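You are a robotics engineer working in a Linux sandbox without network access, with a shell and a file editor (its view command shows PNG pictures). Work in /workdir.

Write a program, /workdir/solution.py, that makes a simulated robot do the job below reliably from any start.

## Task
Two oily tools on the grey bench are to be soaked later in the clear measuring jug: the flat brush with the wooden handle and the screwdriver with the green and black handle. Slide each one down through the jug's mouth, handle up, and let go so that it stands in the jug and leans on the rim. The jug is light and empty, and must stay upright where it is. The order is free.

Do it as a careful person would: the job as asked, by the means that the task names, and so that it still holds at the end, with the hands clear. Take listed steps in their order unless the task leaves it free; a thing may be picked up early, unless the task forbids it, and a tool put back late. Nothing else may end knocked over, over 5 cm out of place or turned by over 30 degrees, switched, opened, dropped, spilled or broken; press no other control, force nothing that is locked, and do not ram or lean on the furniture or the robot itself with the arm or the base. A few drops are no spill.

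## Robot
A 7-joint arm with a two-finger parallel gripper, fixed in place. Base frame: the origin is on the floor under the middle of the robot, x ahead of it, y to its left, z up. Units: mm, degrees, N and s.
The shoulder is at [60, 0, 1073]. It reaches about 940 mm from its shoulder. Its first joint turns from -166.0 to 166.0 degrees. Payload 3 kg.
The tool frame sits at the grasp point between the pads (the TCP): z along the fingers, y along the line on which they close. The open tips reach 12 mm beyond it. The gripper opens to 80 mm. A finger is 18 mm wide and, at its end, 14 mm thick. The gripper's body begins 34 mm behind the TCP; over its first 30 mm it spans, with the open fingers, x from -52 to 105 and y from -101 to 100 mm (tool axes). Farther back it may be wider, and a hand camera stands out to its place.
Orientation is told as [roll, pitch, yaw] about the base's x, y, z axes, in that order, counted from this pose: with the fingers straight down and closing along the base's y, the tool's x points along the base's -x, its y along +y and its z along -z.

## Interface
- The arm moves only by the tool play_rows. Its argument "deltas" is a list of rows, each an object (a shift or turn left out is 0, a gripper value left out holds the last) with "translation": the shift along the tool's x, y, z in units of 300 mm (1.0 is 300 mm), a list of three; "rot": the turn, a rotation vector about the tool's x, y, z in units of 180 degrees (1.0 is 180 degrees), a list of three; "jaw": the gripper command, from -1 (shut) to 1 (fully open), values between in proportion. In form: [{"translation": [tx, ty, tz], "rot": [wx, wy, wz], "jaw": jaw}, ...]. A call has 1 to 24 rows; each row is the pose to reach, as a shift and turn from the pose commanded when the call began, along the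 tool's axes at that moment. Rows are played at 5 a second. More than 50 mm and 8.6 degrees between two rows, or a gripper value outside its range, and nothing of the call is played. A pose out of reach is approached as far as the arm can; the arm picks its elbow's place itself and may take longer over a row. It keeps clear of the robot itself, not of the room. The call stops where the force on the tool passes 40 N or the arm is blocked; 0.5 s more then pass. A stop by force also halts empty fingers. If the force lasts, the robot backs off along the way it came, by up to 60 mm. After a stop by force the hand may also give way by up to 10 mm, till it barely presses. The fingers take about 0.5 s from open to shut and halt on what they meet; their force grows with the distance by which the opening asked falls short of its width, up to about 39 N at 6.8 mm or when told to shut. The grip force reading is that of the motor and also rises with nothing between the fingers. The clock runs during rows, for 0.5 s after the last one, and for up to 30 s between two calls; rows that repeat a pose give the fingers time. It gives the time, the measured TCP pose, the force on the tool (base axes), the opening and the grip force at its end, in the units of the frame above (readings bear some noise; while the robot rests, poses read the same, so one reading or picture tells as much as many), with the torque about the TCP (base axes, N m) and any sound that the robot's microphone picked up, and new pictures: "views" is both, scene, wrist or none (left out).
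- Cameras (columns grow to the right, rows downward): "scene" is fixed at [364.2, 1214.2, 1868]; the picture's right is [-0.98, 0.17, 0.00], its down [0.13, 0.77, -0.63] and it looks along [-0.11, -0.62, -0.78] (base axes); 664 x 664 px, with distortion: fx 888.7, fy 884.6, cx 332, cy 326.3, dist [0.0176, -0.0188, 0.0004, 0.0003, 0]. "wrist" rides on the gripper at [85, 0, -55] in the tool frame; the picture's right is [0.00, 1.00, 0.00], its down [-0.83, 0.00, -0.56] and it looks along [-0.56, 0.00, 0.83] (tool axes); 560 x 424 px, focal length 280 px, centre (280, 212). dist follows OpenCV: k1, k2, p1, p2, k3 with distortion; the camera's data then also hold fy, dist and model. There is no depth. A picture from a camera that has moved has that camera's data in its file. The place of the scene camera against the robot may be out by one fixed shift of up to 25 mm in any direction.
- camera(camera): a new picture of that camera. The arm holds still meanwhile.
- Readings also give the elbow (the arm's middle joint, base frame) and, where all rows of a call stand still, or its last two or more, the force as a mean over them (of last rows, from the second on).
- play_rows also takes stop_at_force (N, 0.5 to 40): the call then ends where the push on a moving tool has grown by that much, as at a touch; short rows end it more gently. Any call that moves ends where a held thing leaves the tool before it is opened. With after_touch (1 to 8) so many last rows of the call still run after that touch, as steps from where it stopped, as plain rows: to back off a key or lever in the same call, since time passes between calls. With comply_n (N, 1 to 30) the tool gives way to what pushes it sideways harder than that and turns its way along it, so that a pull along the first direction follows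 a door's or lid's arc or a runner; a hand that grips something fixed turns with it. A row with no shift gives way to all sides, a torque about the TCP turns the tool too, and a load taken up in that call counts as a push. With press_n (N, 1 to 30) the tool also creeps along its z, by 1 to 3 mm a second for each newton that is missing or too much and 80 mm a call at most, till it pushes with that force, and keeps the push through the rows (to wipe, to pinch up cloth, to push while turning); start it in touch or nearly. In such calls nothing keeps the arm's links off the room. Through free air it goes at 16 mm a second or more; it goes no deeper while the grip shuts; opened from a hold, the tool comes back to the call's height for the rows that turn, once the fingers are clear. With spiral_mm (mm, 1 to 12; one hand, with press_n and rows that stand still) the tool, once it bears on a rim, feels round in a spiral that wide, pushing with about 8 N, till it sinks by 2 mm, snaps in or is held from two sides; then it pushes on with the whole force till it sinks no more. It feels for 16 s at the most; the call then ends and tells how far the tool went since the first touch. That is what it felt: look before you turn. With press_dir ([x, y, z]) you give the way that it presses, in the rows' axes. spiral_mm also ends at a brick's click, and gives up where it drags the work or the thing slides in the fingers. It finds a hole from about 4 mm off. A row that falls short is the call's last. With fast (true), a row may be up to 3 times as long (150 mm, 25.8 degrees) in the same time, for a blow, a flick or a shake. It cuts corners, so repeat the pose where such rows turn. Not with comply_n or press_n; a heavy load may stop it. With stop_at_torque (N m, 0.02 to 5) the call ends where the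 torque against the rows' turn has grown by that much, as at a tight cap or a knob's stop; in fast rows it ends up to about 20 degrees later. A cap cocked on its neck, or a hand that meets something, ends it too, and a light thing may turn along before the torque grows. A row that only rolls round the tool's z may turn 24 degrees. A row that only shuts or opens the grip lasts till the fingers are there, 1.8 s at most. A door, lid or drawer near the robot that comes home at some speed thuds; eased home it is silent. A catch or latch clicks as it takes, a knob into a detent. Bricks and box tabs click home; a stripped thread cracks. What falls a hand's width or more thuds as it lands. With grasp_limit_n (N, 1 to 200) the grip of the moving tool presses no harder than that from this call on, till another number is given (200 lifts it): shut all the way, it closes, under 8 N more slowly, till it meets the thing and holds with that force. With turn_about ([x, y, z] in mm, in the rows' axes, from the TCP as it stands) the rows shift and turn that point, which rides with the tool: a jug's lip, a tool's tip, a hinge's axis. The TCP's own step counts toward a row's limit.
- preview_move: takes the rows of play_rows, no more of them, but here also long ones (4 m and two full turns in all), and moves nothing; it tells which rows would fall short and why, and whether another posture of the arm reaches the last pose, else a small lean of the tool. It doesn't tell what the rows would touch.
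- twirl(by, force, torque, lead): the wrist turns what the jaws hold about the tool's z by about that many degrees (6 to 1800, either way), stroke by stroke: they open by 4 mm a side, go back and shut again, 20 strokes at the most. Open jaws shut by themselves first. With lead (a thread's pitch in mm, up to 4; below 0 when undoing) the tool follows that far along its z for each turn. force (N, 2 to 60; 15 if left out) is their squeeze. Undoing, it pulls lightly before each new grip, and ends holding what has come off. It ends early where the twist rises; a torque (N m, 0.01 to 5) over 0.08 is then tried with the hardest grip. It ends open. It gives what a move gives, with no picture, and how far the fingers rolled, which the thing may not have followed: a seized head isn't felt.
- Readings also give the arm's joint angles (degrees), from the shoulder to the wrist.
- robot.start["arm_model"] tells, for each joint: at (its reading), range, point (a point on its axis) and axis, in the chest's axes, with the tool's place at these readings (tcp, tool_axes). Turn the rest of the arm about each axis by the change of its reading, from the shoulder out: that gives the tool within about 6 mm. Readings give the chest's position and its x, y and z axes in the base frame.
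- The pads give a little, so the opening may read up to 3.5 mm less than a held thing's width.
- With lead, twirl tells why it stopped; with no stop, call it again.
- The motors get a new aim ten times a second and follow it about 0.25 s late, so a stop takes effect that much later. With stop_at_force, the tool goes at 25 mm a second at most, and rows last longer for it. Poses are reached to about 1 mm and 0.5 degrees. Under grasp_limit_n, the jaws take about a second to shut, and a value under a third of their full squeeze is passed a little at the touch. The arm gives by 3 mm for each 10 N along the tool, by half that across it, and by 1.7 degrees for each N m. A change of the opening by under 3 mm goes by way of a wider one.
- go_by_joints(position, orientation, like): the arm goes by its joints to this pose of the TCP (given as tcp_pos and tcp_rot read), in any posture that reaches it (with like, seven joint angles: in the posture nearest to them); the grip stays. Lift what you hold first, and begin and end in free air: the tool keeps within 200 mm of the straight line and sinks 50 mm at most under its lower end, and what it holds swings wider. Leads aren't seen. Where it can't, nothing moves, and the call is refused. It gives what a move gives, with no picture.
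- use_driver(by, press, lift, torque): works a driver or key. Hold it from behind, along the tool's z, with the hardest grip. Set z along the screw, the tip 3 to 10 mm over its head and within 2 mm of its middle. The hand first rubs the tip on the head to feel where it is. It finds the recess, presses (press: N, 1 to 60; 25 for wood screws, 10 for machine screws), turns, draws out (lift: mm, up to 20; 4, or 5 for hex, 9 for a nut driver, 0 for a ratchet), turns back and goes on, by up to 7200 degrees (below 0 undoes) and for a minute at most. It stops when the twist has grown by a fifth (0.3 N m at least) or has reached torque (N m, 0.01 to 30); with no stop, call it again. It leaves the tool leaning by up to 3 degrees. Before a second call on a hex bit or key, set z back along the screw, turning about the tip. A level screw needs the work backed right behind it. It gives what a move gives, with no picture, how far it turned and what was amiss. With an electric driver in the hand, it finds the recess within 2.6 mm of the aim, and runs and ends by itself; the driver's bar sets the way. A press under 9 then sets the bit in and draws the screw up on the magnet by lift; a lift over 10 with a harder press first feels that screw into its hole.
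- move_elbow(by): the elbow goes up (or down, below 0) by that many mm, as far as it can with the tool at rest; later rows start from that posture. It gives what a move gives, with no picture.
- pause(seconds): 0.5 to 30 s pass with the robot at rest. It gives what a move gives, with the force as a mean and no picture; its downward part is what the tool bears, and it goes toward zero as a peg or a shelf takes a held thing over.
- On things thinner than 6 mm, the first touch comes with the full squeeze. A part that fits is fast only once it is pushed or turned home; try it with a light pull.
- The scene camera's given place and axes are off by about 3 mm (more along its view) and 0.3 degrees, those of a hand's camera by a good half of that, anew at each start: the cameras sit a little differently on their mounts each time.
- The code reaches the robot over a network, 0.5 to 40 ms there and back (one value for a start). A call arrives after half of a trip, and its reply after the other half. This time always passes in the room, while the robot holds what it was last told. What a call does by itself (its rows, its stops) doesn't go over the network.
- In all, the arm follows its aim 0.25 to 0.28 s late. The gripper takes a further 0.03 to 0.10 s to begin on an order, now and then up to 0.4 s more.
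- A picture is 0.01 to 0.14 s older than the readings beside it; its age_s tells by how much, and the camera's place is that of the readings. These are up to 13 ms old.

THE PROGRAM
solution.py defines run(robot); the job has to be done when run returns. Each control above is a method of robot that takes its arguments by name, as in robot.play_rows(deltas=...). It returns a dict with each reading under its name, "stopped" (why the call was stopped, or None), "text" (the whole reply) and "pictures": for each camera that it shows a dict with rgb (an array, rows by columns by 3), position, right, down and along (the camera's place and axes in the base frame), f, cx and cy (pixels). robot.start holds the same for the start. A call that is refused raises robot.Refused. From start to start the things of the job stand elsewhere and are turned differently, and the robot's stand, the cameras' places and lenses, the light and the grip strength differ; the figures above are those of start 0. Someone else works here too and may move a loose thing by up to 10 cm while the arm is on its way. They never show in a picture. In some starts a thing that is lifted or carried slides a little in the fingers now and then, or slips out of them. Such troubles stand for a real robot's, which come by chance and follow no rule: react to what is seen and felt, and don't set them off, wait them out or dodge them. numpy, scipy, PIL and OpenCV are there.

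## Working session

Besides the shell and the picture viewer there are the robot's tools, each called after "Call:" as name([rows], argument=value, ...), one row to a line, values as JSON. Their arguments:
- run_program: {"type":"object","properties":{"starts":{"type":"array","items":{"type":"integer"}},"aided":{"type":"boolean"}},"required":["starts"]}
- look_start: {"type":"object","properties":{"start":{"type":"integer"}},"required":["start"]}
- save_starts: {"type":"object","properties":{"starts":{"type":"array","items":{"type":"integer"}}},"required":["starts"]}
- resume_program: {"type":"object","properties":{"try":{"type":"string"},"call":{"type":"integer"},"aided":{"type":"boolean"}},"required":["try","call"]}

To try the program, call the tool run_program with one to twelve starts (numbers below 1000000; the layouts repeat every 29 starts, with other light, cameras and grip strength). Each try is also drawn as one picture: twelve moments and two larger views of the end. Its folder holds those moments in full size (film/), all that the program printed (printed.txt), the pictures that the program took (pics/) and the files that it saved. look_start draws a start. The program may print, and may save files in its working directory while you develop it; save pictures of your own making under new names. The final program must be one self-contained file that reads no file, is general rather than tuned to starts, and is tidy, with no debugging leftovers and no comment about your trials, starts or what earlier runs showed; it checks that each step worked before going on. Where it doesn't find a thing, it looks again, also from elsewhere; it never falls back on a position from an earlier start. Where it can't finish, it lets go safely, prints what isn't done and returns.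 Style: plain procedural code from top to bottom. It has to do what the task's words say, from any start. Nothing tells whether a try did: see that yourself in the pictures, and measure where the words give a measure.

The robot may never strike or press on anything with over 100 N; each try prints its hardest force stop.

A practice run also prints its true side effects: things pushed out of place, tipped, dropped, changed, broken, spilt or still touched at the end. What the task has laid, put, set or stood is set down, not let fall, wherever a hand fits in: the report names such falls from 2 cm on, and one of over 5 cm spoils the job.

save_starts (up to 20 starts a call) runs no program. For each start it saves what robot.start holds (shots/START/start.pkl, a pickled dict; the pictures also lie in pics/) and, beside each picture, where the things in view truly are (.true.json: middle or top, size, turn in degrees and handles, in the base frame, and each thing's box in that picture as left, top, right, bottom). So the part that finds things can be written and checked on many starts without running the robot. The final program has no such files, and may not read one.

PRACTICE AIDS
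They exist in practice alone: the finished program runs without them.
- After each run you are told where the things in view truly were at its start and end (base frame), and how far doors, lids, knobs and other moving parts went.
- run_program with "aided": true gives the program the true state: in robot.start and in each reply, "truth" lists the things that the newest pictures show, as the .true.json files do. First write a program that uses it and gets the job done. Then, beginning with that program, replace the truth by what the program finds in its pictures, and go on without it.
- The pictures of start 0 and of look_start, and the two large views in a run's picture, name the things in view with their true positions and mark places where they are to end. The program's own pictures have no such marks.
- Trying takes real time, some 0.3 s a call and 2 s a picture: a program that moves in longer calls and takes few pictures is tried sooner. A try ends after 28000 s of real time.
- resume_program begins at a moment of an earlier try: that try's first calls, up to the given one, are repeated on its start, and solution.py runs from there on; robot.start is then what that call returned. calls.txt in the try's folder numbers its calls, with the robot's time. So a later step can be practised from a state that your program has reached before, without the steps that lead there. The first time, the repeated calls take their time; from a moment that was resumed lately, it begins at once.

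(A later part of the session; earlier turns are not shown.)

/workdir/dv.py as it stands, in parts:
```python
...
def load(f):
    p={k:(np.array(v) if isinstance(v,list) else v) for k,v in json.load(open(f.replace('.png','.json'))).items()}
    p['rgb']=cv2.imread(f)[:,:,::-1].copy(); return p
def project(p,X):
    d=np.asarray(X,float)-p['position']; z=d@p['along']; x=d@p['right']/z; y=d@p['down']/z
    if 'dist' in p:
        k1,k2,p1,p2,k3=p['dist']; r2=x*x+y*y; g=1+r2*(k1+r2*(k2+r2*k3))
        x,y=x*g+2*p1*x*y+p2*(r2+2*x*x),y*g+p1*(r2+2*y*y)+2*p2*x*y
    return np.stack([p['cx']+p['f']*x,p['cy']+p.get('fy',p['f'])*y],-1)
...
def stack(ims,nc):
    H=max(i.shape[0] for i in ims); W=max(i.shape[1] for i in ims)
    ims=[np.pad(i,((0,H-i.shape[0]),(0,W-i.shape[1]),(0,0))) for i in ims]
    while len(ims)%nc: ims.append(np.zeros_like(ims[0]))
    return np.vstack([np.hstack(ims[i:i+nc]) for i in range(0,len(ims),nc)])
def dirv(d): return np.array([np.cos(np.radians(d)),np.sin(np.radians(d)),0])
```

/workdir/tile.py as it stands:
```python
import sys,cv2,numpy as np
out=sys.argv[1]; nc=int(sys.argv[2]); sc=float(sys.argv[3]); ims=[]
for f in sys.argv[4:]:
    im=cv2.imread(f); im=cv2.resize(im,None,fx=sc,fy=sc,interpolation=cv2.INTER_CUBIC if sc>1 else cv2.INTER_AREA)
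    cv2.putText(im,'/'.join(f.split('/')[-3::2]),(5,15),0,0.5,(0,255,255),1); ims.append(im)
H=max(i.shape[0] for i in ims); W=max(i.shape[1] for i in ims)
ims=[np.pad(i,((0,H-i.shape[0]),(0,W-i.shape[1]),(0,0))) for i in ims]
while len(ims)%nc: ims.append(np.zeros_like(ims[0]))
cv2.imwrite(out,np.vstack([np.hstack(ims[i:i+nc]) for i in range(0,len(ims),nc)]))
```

```bash
cd /workdir; head -60 runs/005_start0/printed.txt | grep -v 'jug\b.*xx' | cut -c1-250;  P=runs/005_start0/pics; ls $P/*.png | xargs -n1 basename | tr '\n' ' '; python3 tile.py v/a.png 4 0.8 $(ls $P/*_wrist.png | sed -n '3,18p')
```

```text
goto t 4.9 want [ 41.  51.  25.  72.  -5.  61. -91.] got [40.2, 51.7, 25.8, 71.5, -5.9, 60.8, -89.9] err [-0.2  0.1 -0. ] 0.23 fk [ 0.1  0.1 -0.1] None w 80.0
jaws 55 6.2 55.1 0.0 [0.3, 1.0, 0.6] None
slide t 7.9 got [41.5, 61.5, 24.2, 70.0, -7.8, 52.5, -91.3] err [-0.7  0.8  0.9] 0.29 None w 55.1 F [-0.4, 0.0, 0.5] [-0.01, 0.0, 0.03]
    hover chip brush [307.0, 672.0, 738.0] 155.0 0 [730.0, 747.0] [[365.0, 644.0, 738.0]]
    hover cross screwdriver [364.0, 178.0, 745.0] 22.0 0 [730.0, 761.0] [[312.0, 157.0, 745.0]]
    hover measuring jug [356.0, 484.0, 802.0] 40.0 0 [730.0, 875.0] [[418.0, 536.0, 810.0]]
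slide t 9.0 got [40.0, 55.4, 26.3, 83.1, -8.6, 47.4, -93.0] err [ 0.1 -0.1 -0.8] 0.28 None w 55.1 F [-0.3, -0.2, 0.1] [0.0, -0.03, 0.0]
    hover chip brush [307.0, 672.0, 738.0] 155.0 0 [730.0, 747.0] [[365.0, 644.0, 738.0]]
    hover cross screwdriver [364.0, 178.0, 745.0] 22.0 0 [730.0, 761.0] [[312.0, 157.0, 745.0]]
    hover measuring jug [356.0, 484.0, 802.0] 40.0 0 [730.0, 875.0] [[418.0, 536.0, 810.0]]
slide t 11.3 got [41.3, 60.4, 25.0, 80.7, -9.7, 44.6, -93.0] err [-0.5  0.2  0.5] 0.2 None w 55.1 F [-0.8, 0.2, 1.3] [0.0, -0.01, 0.02]
jaws 0 12.8 30.1 38.6 [0.5, 0.3, 0.8] None
slide t 14.7 got [39.4, 53.5, 26.9, 84.1, -8.8, 48.3, -92.1] err [-0.3 -0.7  0.8] 0.1 None w 30.1 F [0.1, 0.5, -0.8] [-0.04, -0.05, 0.0]
slide t 17.1 got [37.3, 39.8, 30.1, 82.7, -4.3, 62.6, -91.3] err [ 0.4  0.4 -1.3] 0.0 None w 30.1 F [0.1, -0.7, -1.4] [-0.04, -0.05, 0.0]
    lifted chip brush [307.0, 672.0, 958.0] 155.0 0 [949.0, 966.0] [[365.0, 644.0, 957.0]]
    lifted measuring jug [356.0, 484.0, 802.0] 40.0 0 [730.0, 875.0] [[418.0, 536.0, 810.0]]
z [ 0.40873086  0.70873352 -0.57500947] x [0.28877391 0.49723993 0.81814551]
goto t 20.1 want [  33.   -1.   15.  130.  -68.  -11. -120.] got [52.6, -1.5, -3.3, 134.0, -51.1, -11.2, -135.6] err [-0.5  0.1 -0.4] 0.2 fk [-0.  -0.1 -0.5] None w 30.1
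    above chip brush [369.0, 504.0, 1048.0] -120.0 70 [942.0, 1155.0] [[380.0, 524.0, 1109.0]]
    above cross screwdriver [364.0, 178.0, 745.0] 22.0 0 [730.0, 761.0] [[312.0, 157.0, 745.0]]
    above measuring jug [356.0, 484.0, 802.0] 40.0 0 [730.0, 875.0] [[418.0, 536.0, 810.0]]
slide t 23.5 got [47.3, 16.7, 11.1, 142.1, 0.6, -33.0, -184.3] err [ 1.1  0.8 48. ] 0.33 None w 30.1 F [-0.3, 0.0, -0.3] [0.03, -0.04, -0.02]
slide t 24.8 got [47.3, 17.9, 11.0, 141.6, 0.3, -33.1, -184.1] err [ 1.7  2.3 57.4] 1.01 None w 30.1 F [0.7, 0.1, -0.2] [-0.01, 0.0, 0.0]
tip [  2.62463668 -11.12836812  58.47932866]
    down chip brush [367.0, 498.0, 891.0] -121.0 69 [785.0, 997.0] [[379.0, 518.0, 951.0]]
    down measuring jug [356.0, 484.0, 802.0] 40.0 0 [730.0, 875.0] [[418.0, 536.0, 810.0]]
jaws 44.1 26.3 44.3 0.0 [-0.1, -0.4, 0.8] None
    open chip brush [345.0, 495.0, 830.0] -90.0 59 [731.0, 929.0] [[345.0, 529.0, 885.0]]
    open measuring jug [357.0, 484.0, 802.0] 41.0 0 [730.0, 875.0] [[418.0, 536.0, 810.0]]
slide t 28.9 got [44.2, 2.5, 12.1, 153.0, -5.7, -29.4, -177.5] err [-0.1 -0.5  0.8] 0.1 None w 44.3 F [0.4, -0.2, -0.1] [0.03, 0.02, 0.0]
slide t 30.2 got [48.6, -9.5, 2.6, 149.8, -28.4, -15.7, -157.2] err [ 0.1  0.1 -0.4] 0.14 None w 44.3 F [-0.3, 0.3, -0.6] [0.01, 0.01, -0.04]
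    end chip brush [345.0, 495.0, 830.0] -90.0 59 [731.0, 929.0] [[345.0, 529.0, 885.0]]
    end cross screwdriver [364.0, 178.0, 745.0] 22.0 0 [730.0, 761.0] [[312.0, 157.0, 745.0]]
    end measuring jug [357.0, 484.0, 802.0] 41.0 0 [730.0, 875.0] [[418.0, 536.0, 810.0]]
goto t 36.5 want [ -13.  -13.   40.  158. -158.  -18. -195.] got [-10.2, -12.4, 37.9, 157.6, -160.2, -18.1, -191.9] err [-0.   0.2 -0.4] 0.22 fk [-0.3 -0.6 -0.1] None w 44.3
jaws 55 37.8 55.2 0.1 [0.2, -0.4, 0.8] None
slide t 40.6 got [-134.0, -10.5, 164.8, 156.4, -164.4, 0.9, -186.4] err [-1.1  1.1  2.6] 0.74 None w 55.2 F [0.6, 1.1, 0.2] [0.02, 0.0, -0.01]
    hover chip brush [345.0, 495.0, 830.0] -90.0 59 [731.0, 929.0] [[345.0, 529.0, 885.0]]
    hover cross screwdriver [364.0, 178.0, 745.0] 22.0 0 [730.0, 761.0] [[312.0, 157.0, 745.0]]
    hover measuring jug [357.0, 484.0, 802.0] 41.0 0 [730.0, 875.0] [[418.0, 536.0, 810.0]]
slide t 41.3 got [-133.9, -10.5, 164.7, 156.4, -164.3, 0.9, -186.5] err [-1.2  1.1 47.6] 0.79 None w 55.2 F [0.2, 1.3, -0.7] [-0.01, 0.0, -0.02]
jaws 0 43.0 0.1 27.1 [-0.3, 0.8, -0.3] None
slide t 45.0 got [-41.2, -6.5, 72.7, 157.4, -164.9, -10.2, -184.6] err [-0.1  0.5  0.8] 0.49 None w 0.1 F [1.0, 0.1, 0.4] [-0.01, 0.0, -0.02]
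slide t 46.7 got [-1.3, -22.8, 29.5, 153.3, -163.9, -32.7, -187.0] err [  1.4   0.  -43.3] 0.0 None w 0.1 F [0.8, -0.4, -0.4] [0.01, 0.0, 0.03]
    lifted chip brush [345.0, 495.0, 830.0] -90.0 59 [731.0, 929.0] [[345.0, 529.0, 885.0]]
    lifted cross screwdriver [364.0, 178.0, 745.0] 22.0 0 [730.0, 761.0] [[312.0, 157.0, 745.0]]
    lifted measuring jug [357.0, 484.0, 802.0] 41.0 0 [730.0, 875.0] [[418.0, 536.0, 810.0]]
z [-0.14941324  0.84766285 -0.50906126] x [-0.08859334  0.50129296  0.86073027]
goto t 51.4 want [ 138.  -72.  -80.  140.  -67.   23. -184.] got [137.8, -71.2, -80.1, 140.2, -65.7, 22.2, -185.3] err [ 0.1 -0.   0. ] 0.44 fk [-0.2  0.1  0.3] None w 0.1
    above chip brush [345.0, 495.0, 830.0] -90.0 59 [731.0, 929.0] [[345.0, 529.0, 885.0]]
    above cross screwdriver [364.0, 178.0, 745.0] 22.0 0 [730.0, 761.0] [[312.0, 157.0, 745.0]]
    above measuring jug [357.0, 484.0, 802.0] 41.0 0 [730.0, 875.0] [[418.0, 536.0, 810.0]]
slide t 55.4 got [143.6, -73.4, -110.0, 138.8, -103.6, 5.3, -170.0] err [ 1.9 -0.5  0.4] 0.64 None w 0.1 F [0.2, 0.4, 0.4] [0.01, 0.06, 0.05]
slide t 57.3 got [144.9, -75.3, -112.5, 137.7, -105.8, 4.8, -170.2] err [-0.8 -0.3 -0.8] 0.25 None w 0.1 F [-0.1, 0.0, 0.5] [-0.01, 0.0, -0.01]
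tip [-24.46659818 -30.21454715  -0.74310516]
    down chip brush [345.0, 495.0, 830.0] -90.0 59 [731.0, 929.0] [[345.0, 529.0, 885.0]]
    down cross screwdriver [364.0, 178.0, 745.0] 22.0 0 [730.0, 761.0] [[312.0, 157.0, 745.0]]
    down measuring jug [357.0, 484.0, 802.0] 41.0 0 [730.0, 875.0] [[418.0, 536.0, 810.0]]
jaws 14.1 59.0 14.0 0.0 [-1.0, -0.2, 0.5] None
    open chip brush [345.0, 495.0, 830.0] -90.0 59 [731.0, 929.0] [[345.0, 529.0, 885.0]]
000_scene.png 000_wrist.png 002_wrist.png 005_wrist.png 007_wrist.png 010_wrist.png 011_wrist.png 014_scene.png 016_wrist.png 017_scene.png 018_wrist.png 019_wrist.png 020_scene.png 021_wrist.png 022_scene.png 023_wrist.png 024_wrist.png 027_scene.png 029_wrist.png 032_wrist.png 034_wrist.png 036_wrist.png 038_scene.png 040_wrist.png 041_scene.png 042_wrist.png 043_wrist.png 045_scene.png 046_wrist.png 047_scene.png 048_wrist.png 049_wrist.png 052_scene.png 
```

View /workdir/v/a.png

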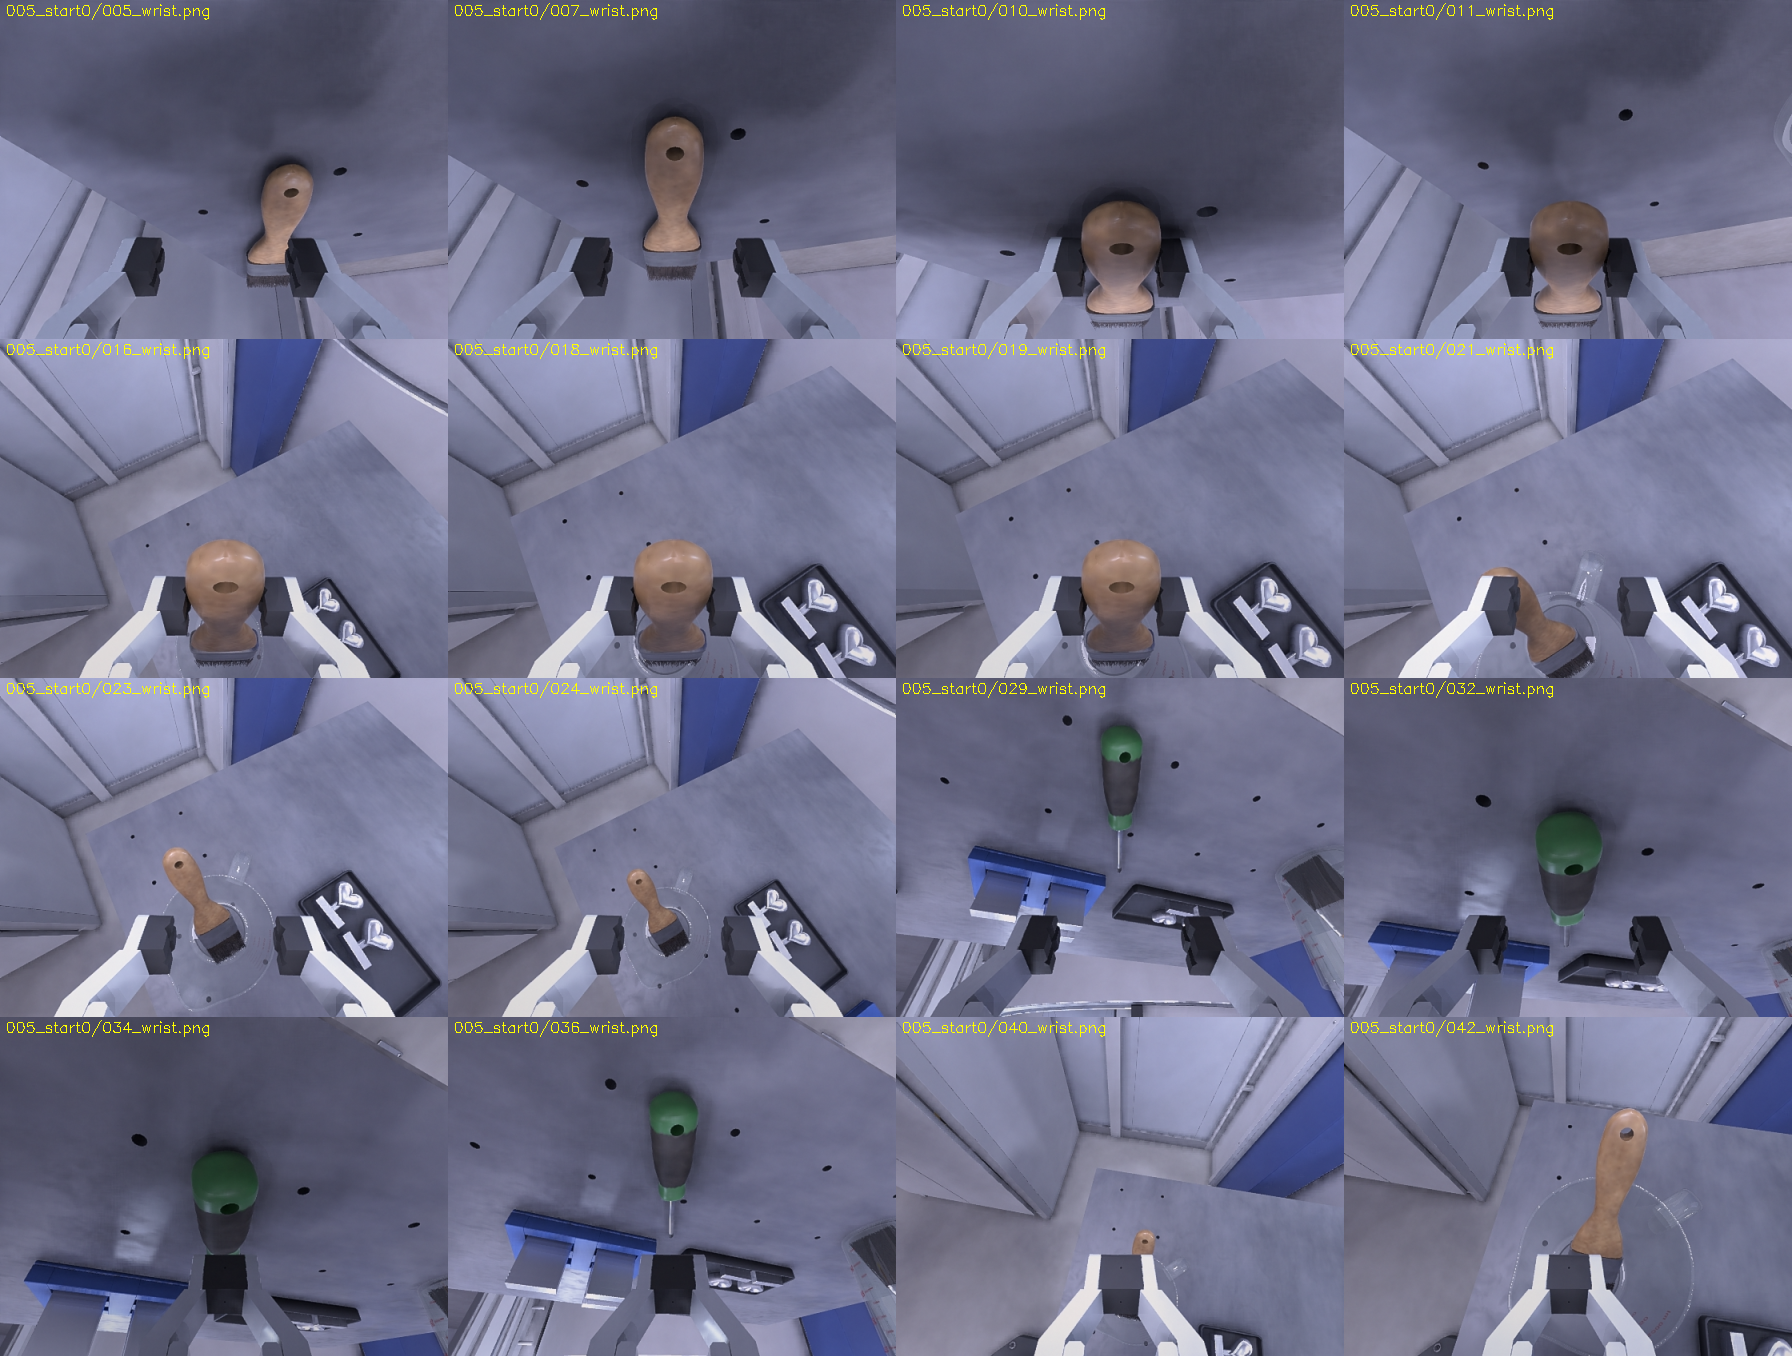

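```bash
cd /workdir; cat > c1.py <<'E'
from dv import *
import glob
for s in list(range(0,40,3)):
    d=pickle.load(open(f'shots/{s}/start.pkl','rb')); p=d['pictures']['scene']
    T={t['name']:t for t in json.load(open(f'shots/{s}/pics/000_scene.true.json'))['things']}
    L=np.log(cv2.GaussianBlur(p['rgb'].astype(np.float32),(0,0),0.7)+8); ch=L-L[...,1:2]; med=np.median(ch.reshape(-1,3),0)
    def at(t,s_,Ln,z):
        X=np.array(t['centre'])+dirv(t['yaw'])*(s_-Ln/2); X[2]=z; u,v=project(p,X).astype(int); return (ch[v,u]-med)[[0,2]].round(2),p['rgb'][v,u,1]
    b=T['chip brush']; sd=T['cross screwdriver']
    print(s,med[[0,2]].round(2),'wood',*at(b,40,220,742),*at(b,112,220,742),'green',*at(sd,95,204,750),*at(sd,4,204,748),'dark',*at(sd,45,204,750),'bristle',*at(b,195,220,742))
E
python3 c1.py
```

```text
0 [-0.01  0.15] wood [ 0.17 -0.21] 140 [ 0.17 -0.24] 153 green [-0.44 -0.41] 79 [-0.43 -0.43] 77 dark [ 0.03 -0.06] 42 bristle [ 0.12 -0.11] 30
3 [-0.06  0.19] wood [ 0.14 -0.19] 162 [ 0.15 -0.22] 191 green [-0.39 -0.41] 126 [-0.47 -0.43] 66 dark [ 0.03 -0.07] 73 bristle [ 0.12 -0.11] 53
6 [-0.01  0.18] wood [ 0.19 -0.27] 149 [ 0.2 -0.3] 159 green [-0.37 -0.37] 110 [-0.44 -0.43] 81 dark [ 0.03 -0.05] 46 bristle [ 0.09 -0.09] 42
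9 [0.01 0.16] wood [ 0.16 -0.2 ] 153 [ 0.15 -0.21] 187 green [-0.19 -0.13] 61 [ 0.03 -0.05] 79 dark [ 0.03 -0.04] 70 bristle [ 0.1  -0.12] 42
12 [-0.04  0.18] wood [ 0.2  -0.29] 128 [ 0.15 -0.19] 164 green [-0.02 -0.05] 92 [ 0.02 -0.06] 72 dark [ 0.03 -0.05] 66 bristle [ 0.11 -0.1 ] 35
15 [-0.05  0.21] wood [ 0.17 -0.21] 180 [ 0.19 -0.26] 200 green [-0.32 -0.29] 63 [ 0.03 -0.04] 77 dark [-0.01 -0.08] 79 bristle [ 0.1  -0.09] 53
18 [-0.    0.16] wood [ 0.13 -0.15] 166 [ 0.12 -0.14] 185 green [-0.21 -0.22] 69 [ 0.02 -0.02] 73 dark [ 0.01 -0.02] 68 bristle [ 0.15 -0.09] 42
21 [-0.07  0.21] wood [ 0.16 -0.16] 61 [-0.   -0.01] 126 green [-0.32 -0.36] 159 [0.   0.03] 72 dark [ 0.04 -0.06] 97 bristle [ 0.12 -0.12] 49
24 [-0.04  0.21] wood [ 0.17 -0.22] 188 [ 0.05 -0.13] 218 green [-0.02 -0.1 ] 72 [-0.12 -0.07] 51 dark [-0.39 -0.34] 44 bristle [ 0.19 -0.15] 34
27 [-0.    0.17] wood [ 0.2  -0.28] 151 [ 0.21 -0.31] 172 green [-0.29 -0.31] 138 [-0.48 -0.42] 73 dark [ 0.03 -0.06] 85 bristle [ 0.11 -0.08] 43
30 [0.04 0.14] wood [ 0.18 -0.26] 159 [ 0.01 -0.  ] 117 green [-0.13 -0.11] 45 [ 0.02 -0.06] 31 dark [ 0.05 -0.01] 29 bristle [ 0.09 -0.1 ] 46
33 [-0.03  0.18] wood [ 0.19 -0.27] 151 [ 0.19 -0.28] 153 green [-0.43 -0.38] 75 [ 0.01 -0.09] 89 dark [ 0.04 -0.04] 76 bristle [ 0.1  -0.06] 43
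36 [0.02 0.15] wood [ 0.15 -0.18] 172 [ 0.17 -0.21] 166 green [-0.09 -0.15] 168 [ 0.03 -0.04] 79 dark [ 0.03 -0.04] 78 bristle [ 0.14 -0.11] 42
39 [-0.02  0.2 ] wood [ 0.04 -0.01] 59 [ 0.12 -0.18] 136 green [-0.41 -0.37] 53 [-0.01 -0.01] 78 dark [ 0.02 -0.  ] 19 bristle [ 0.09 -0.09] 32
```

Call:
save_starts(starts=[40,41,42,43,44,45,46,47,48,49,50,51,52,53,54,55,56,57,58,59])

```text
shots/40: start.pkl, pics/000_scene.true.json, pics/000_wrist.true.json
shots/41: start.pkl, pics/000_scene.true.json, pics/000_wrist.true.json
shots/42: start.pkl, pics/000_scene.true.json, pics/000_wrist.true.json
shots/43: start.pkl, pics/000_scene.true.json, pics/000_wrist.true.json
shots/44: start.pkl, pics/000_scene.true.json, pics/000_wrist.true.json
shots/45: start.pkl, pics/000_scene.true.json, pics/000_wrist.true.json
shots/46: start.pkl, pics/000_scene.true.json, pics/000_wrist.true.json
shots/47: start.pkl, pics/000_scene.true.json, pics/000_wrist.true.json
shots/48: start.pkl, pics/000_scene.true.json, pics/000_wrist.true.json
shots/49: start.pkl, pics/000_scene.true.json, pics/000_wrist.true.json
shots/50: start.pkl, pics/000_scene.true.json, pics/000_wrist.true.json
shots/51: start.pkl, pics/000_scene.true.json, pics/000_wrist.true.json
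shots/52: start.pkl, pics/000_scene.true.json, pics/000_wrist.true.json
shots/53: start.pkl, pics/000_scene.true.json, pics/000_wrist.true.json
shots/54: start.pkl, pics/000_scene.true.json, pics/000_wrist.true.json
shots/55: start.pkl, pics/000_scene.true.json, pics/000_wrist.true.json
shots/56: start.pkl, pics/000_scene.true.json, pics/000_wrist.true.json
shots/57: start.pkl, pics/000_scene.true.json, pics/000_wrist.true.json
shots/58: start.pkl, pics/000_scene.true.json, pics/000_wrist.true.json
shots/59: start.pkl, pics/000_scene.true.json, pics/000_wrist.true.json
```

Call:
save_starts(starts=[60,61,62,63,64,65,66,67,68,69,70,71,72,73,74,75,76,77,78,79])

```text
shots/60: start.pkl, pics/000_scene.true.json, pics/000_wrist.true.json
shots/61: start.pkl, pics/000_scene.true.json, pics/000_wrist.true.json
shots/62: start.pkl, pics/000_scene.true.json, pics/000_wrist.true.json
shots/63: start.pkl, pics/000_scene.true.json, pics/000_wrist.true.json
shots/64: start.pkl, pics/000_scene.true.json, pics/000_wrist.true.json
shots/65: start.pkl, pics/000_scene.true.json, pics/000_wrist.true.json
shots/66: start.pkl, pics/000_scene.true.json, pics/000_wrist.true.json
shots/67: start.pkl, pics/000_scene.true.json, pics/000_wrist.true.json
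shots/68: start.pkl, pics/000_scene.true.json, pics/000_wrist.true.json
shots/69: start.pkl, pics/000_scene.true.json, pics/000_wrist.true.json
shots/70: start.pkl, pics/000_scene.true.json, pics/000_wrist.true.json
shots/71: start.pkl, pics/000_scene.true.json, pics/000_wrist.true.json
shots/72: start.pkl, pics/000_scene.true.json, pics/000_wrist.true.json
shots/73: start.pkl, pics/000_scene.true.json, pics/000_wrist.true.json
shots/74: start.pkl, pics/000_scene.true.json, pics/000_wrist.true.json
shots/75: start.pkl, pics/000_scene.true.json, pics/000_wrist.true.json
shots/76: start.pkl, pics/000_scene.true.json, pics/000_wrist.true.json
shots/77: start.pkl, pics/000_scene.true.json, pics/000_wrist.true.json
shots/78: start.pkl, pics/000_scene.true.json, pics/000_wrist.true.json
shots/79: start.pkl, pics/000_scene.true.json, pics/000_wrist.true.json
```

Call:
save_starts(starts=[80,81,82,83,84,85,86,87,88,89,90,91,92,93,94,95,96,97,98,99])

```text
shots/80: start.pkl, pics/000_scene.true.json, pics/000_wrist.true.json
shots/81: start.pkl, pics/000_scene.true.json, pics/000_wrist.true.json
shots/82: start.pkl, pics/000_scene.true.json, pics/000_wrist.true.json
shots/83: start.pkl, pics/000_scene.true.json, pics/000_wrist.true.json
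shots/84: start.pkl, pics/000_scene.true.json, pics/000_wrist.true.json
shots/85: start.pkl, pics/000_scene.true.json, pics/000_wrist.true.json
shots/86: start.pkl, pics/000_scene.true.json, pics/000_wrist.true.json
shots/87: start.pkl, pics/000_scene.true.json, pics/000_wrist.true.json
shots/88: start.pkl, pics/000_scene.true.json, pics/000_wrist.true.json
shots/89: start.pkl, pics/000_scene.true.json, pics/000_wrist.true.json
shots/90: start.pkl, pics/000_scene.true.json, pics/000_wrist.true.json
shots/91: start.pkl, pics/000_scene.true.json, pics/000_wrist.true.json
shots/92: start.pkl, pics/000_scene.true.json, pics/000_wrist.true.json
shots/93: start.pkl, pics/000_scene.true.json, pics/000_wrist.true.json
shots/94: start.pkl, pics/000_scene.true.json, pics/000_wrist.true.json
shots/95: start.pkl, pics/000_scene.true.json, pics/000_wrist.true.json
shots/96: start.pkl, pics/000_scene.true.json, pics/000_wrist.true.json
shots/97: start.pkl, pics/000_scene.true.json, pics/000_wrist.true.json
shots/98: start.pkl, pics/000_scene.true.json, pics/000_wrist.true.json
shots/99: start.pkl, pics/000_scene.true.json, pics/000_wrist.true.json
```

```bash
cd /workdir; cat > c2.py <<'E'
from dv import *
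ims=[]
def maps(rgb):
    L=np.log(cv2.GaussianBlur(rgb.astype(np.float32),(0,0),0.6)+10); ch=L-L[...,1:2]
    ch-=np.median(ch.reshape(-1,3),0); r,b=ch[...,0],ch[...,2]
    green=np.clip((np.minimum(-r,-b)-0.08)/0.16,0,1)
    wood=np.clip((np.minimum(r*1.3,-b)-0.04)/0.1,0,1)*(r<0.4)*(b>-0.6)*(L[...,0]>np.log(62))
    return green,wood
for s in [1,18,21,24,30,39]:
    p=pickle.load(open(f'shots/{s}/start.pkl','rb'))['pictures']['scene']
    g,w=maps(p['rgb']); o=p['rgb'][:,:,::-1]*0.4; o[...,1]+=g*150; o[...,2]+=w*150; ims.append(o.clip(0,255).astype(np.uint8))
for f in ['005_start0/pics/010_wrist','005_start0/pics/032_wrist','005_start0/pics/042_wrist']:
    p=load('runs/'+f+'.png')
    g,w=maps(p['rgb']); o=p['rgb'][:,:,::-1]*0.4; o[...,1]+=g*150; o[...,2]+=w*150; ims.append(o.clip(0,255).astype(np.uint8))
cv2.imwrite('v/a.png',stack(ims,3)[:1760])
E
python3 c2.py
```

```text
(no output)
```

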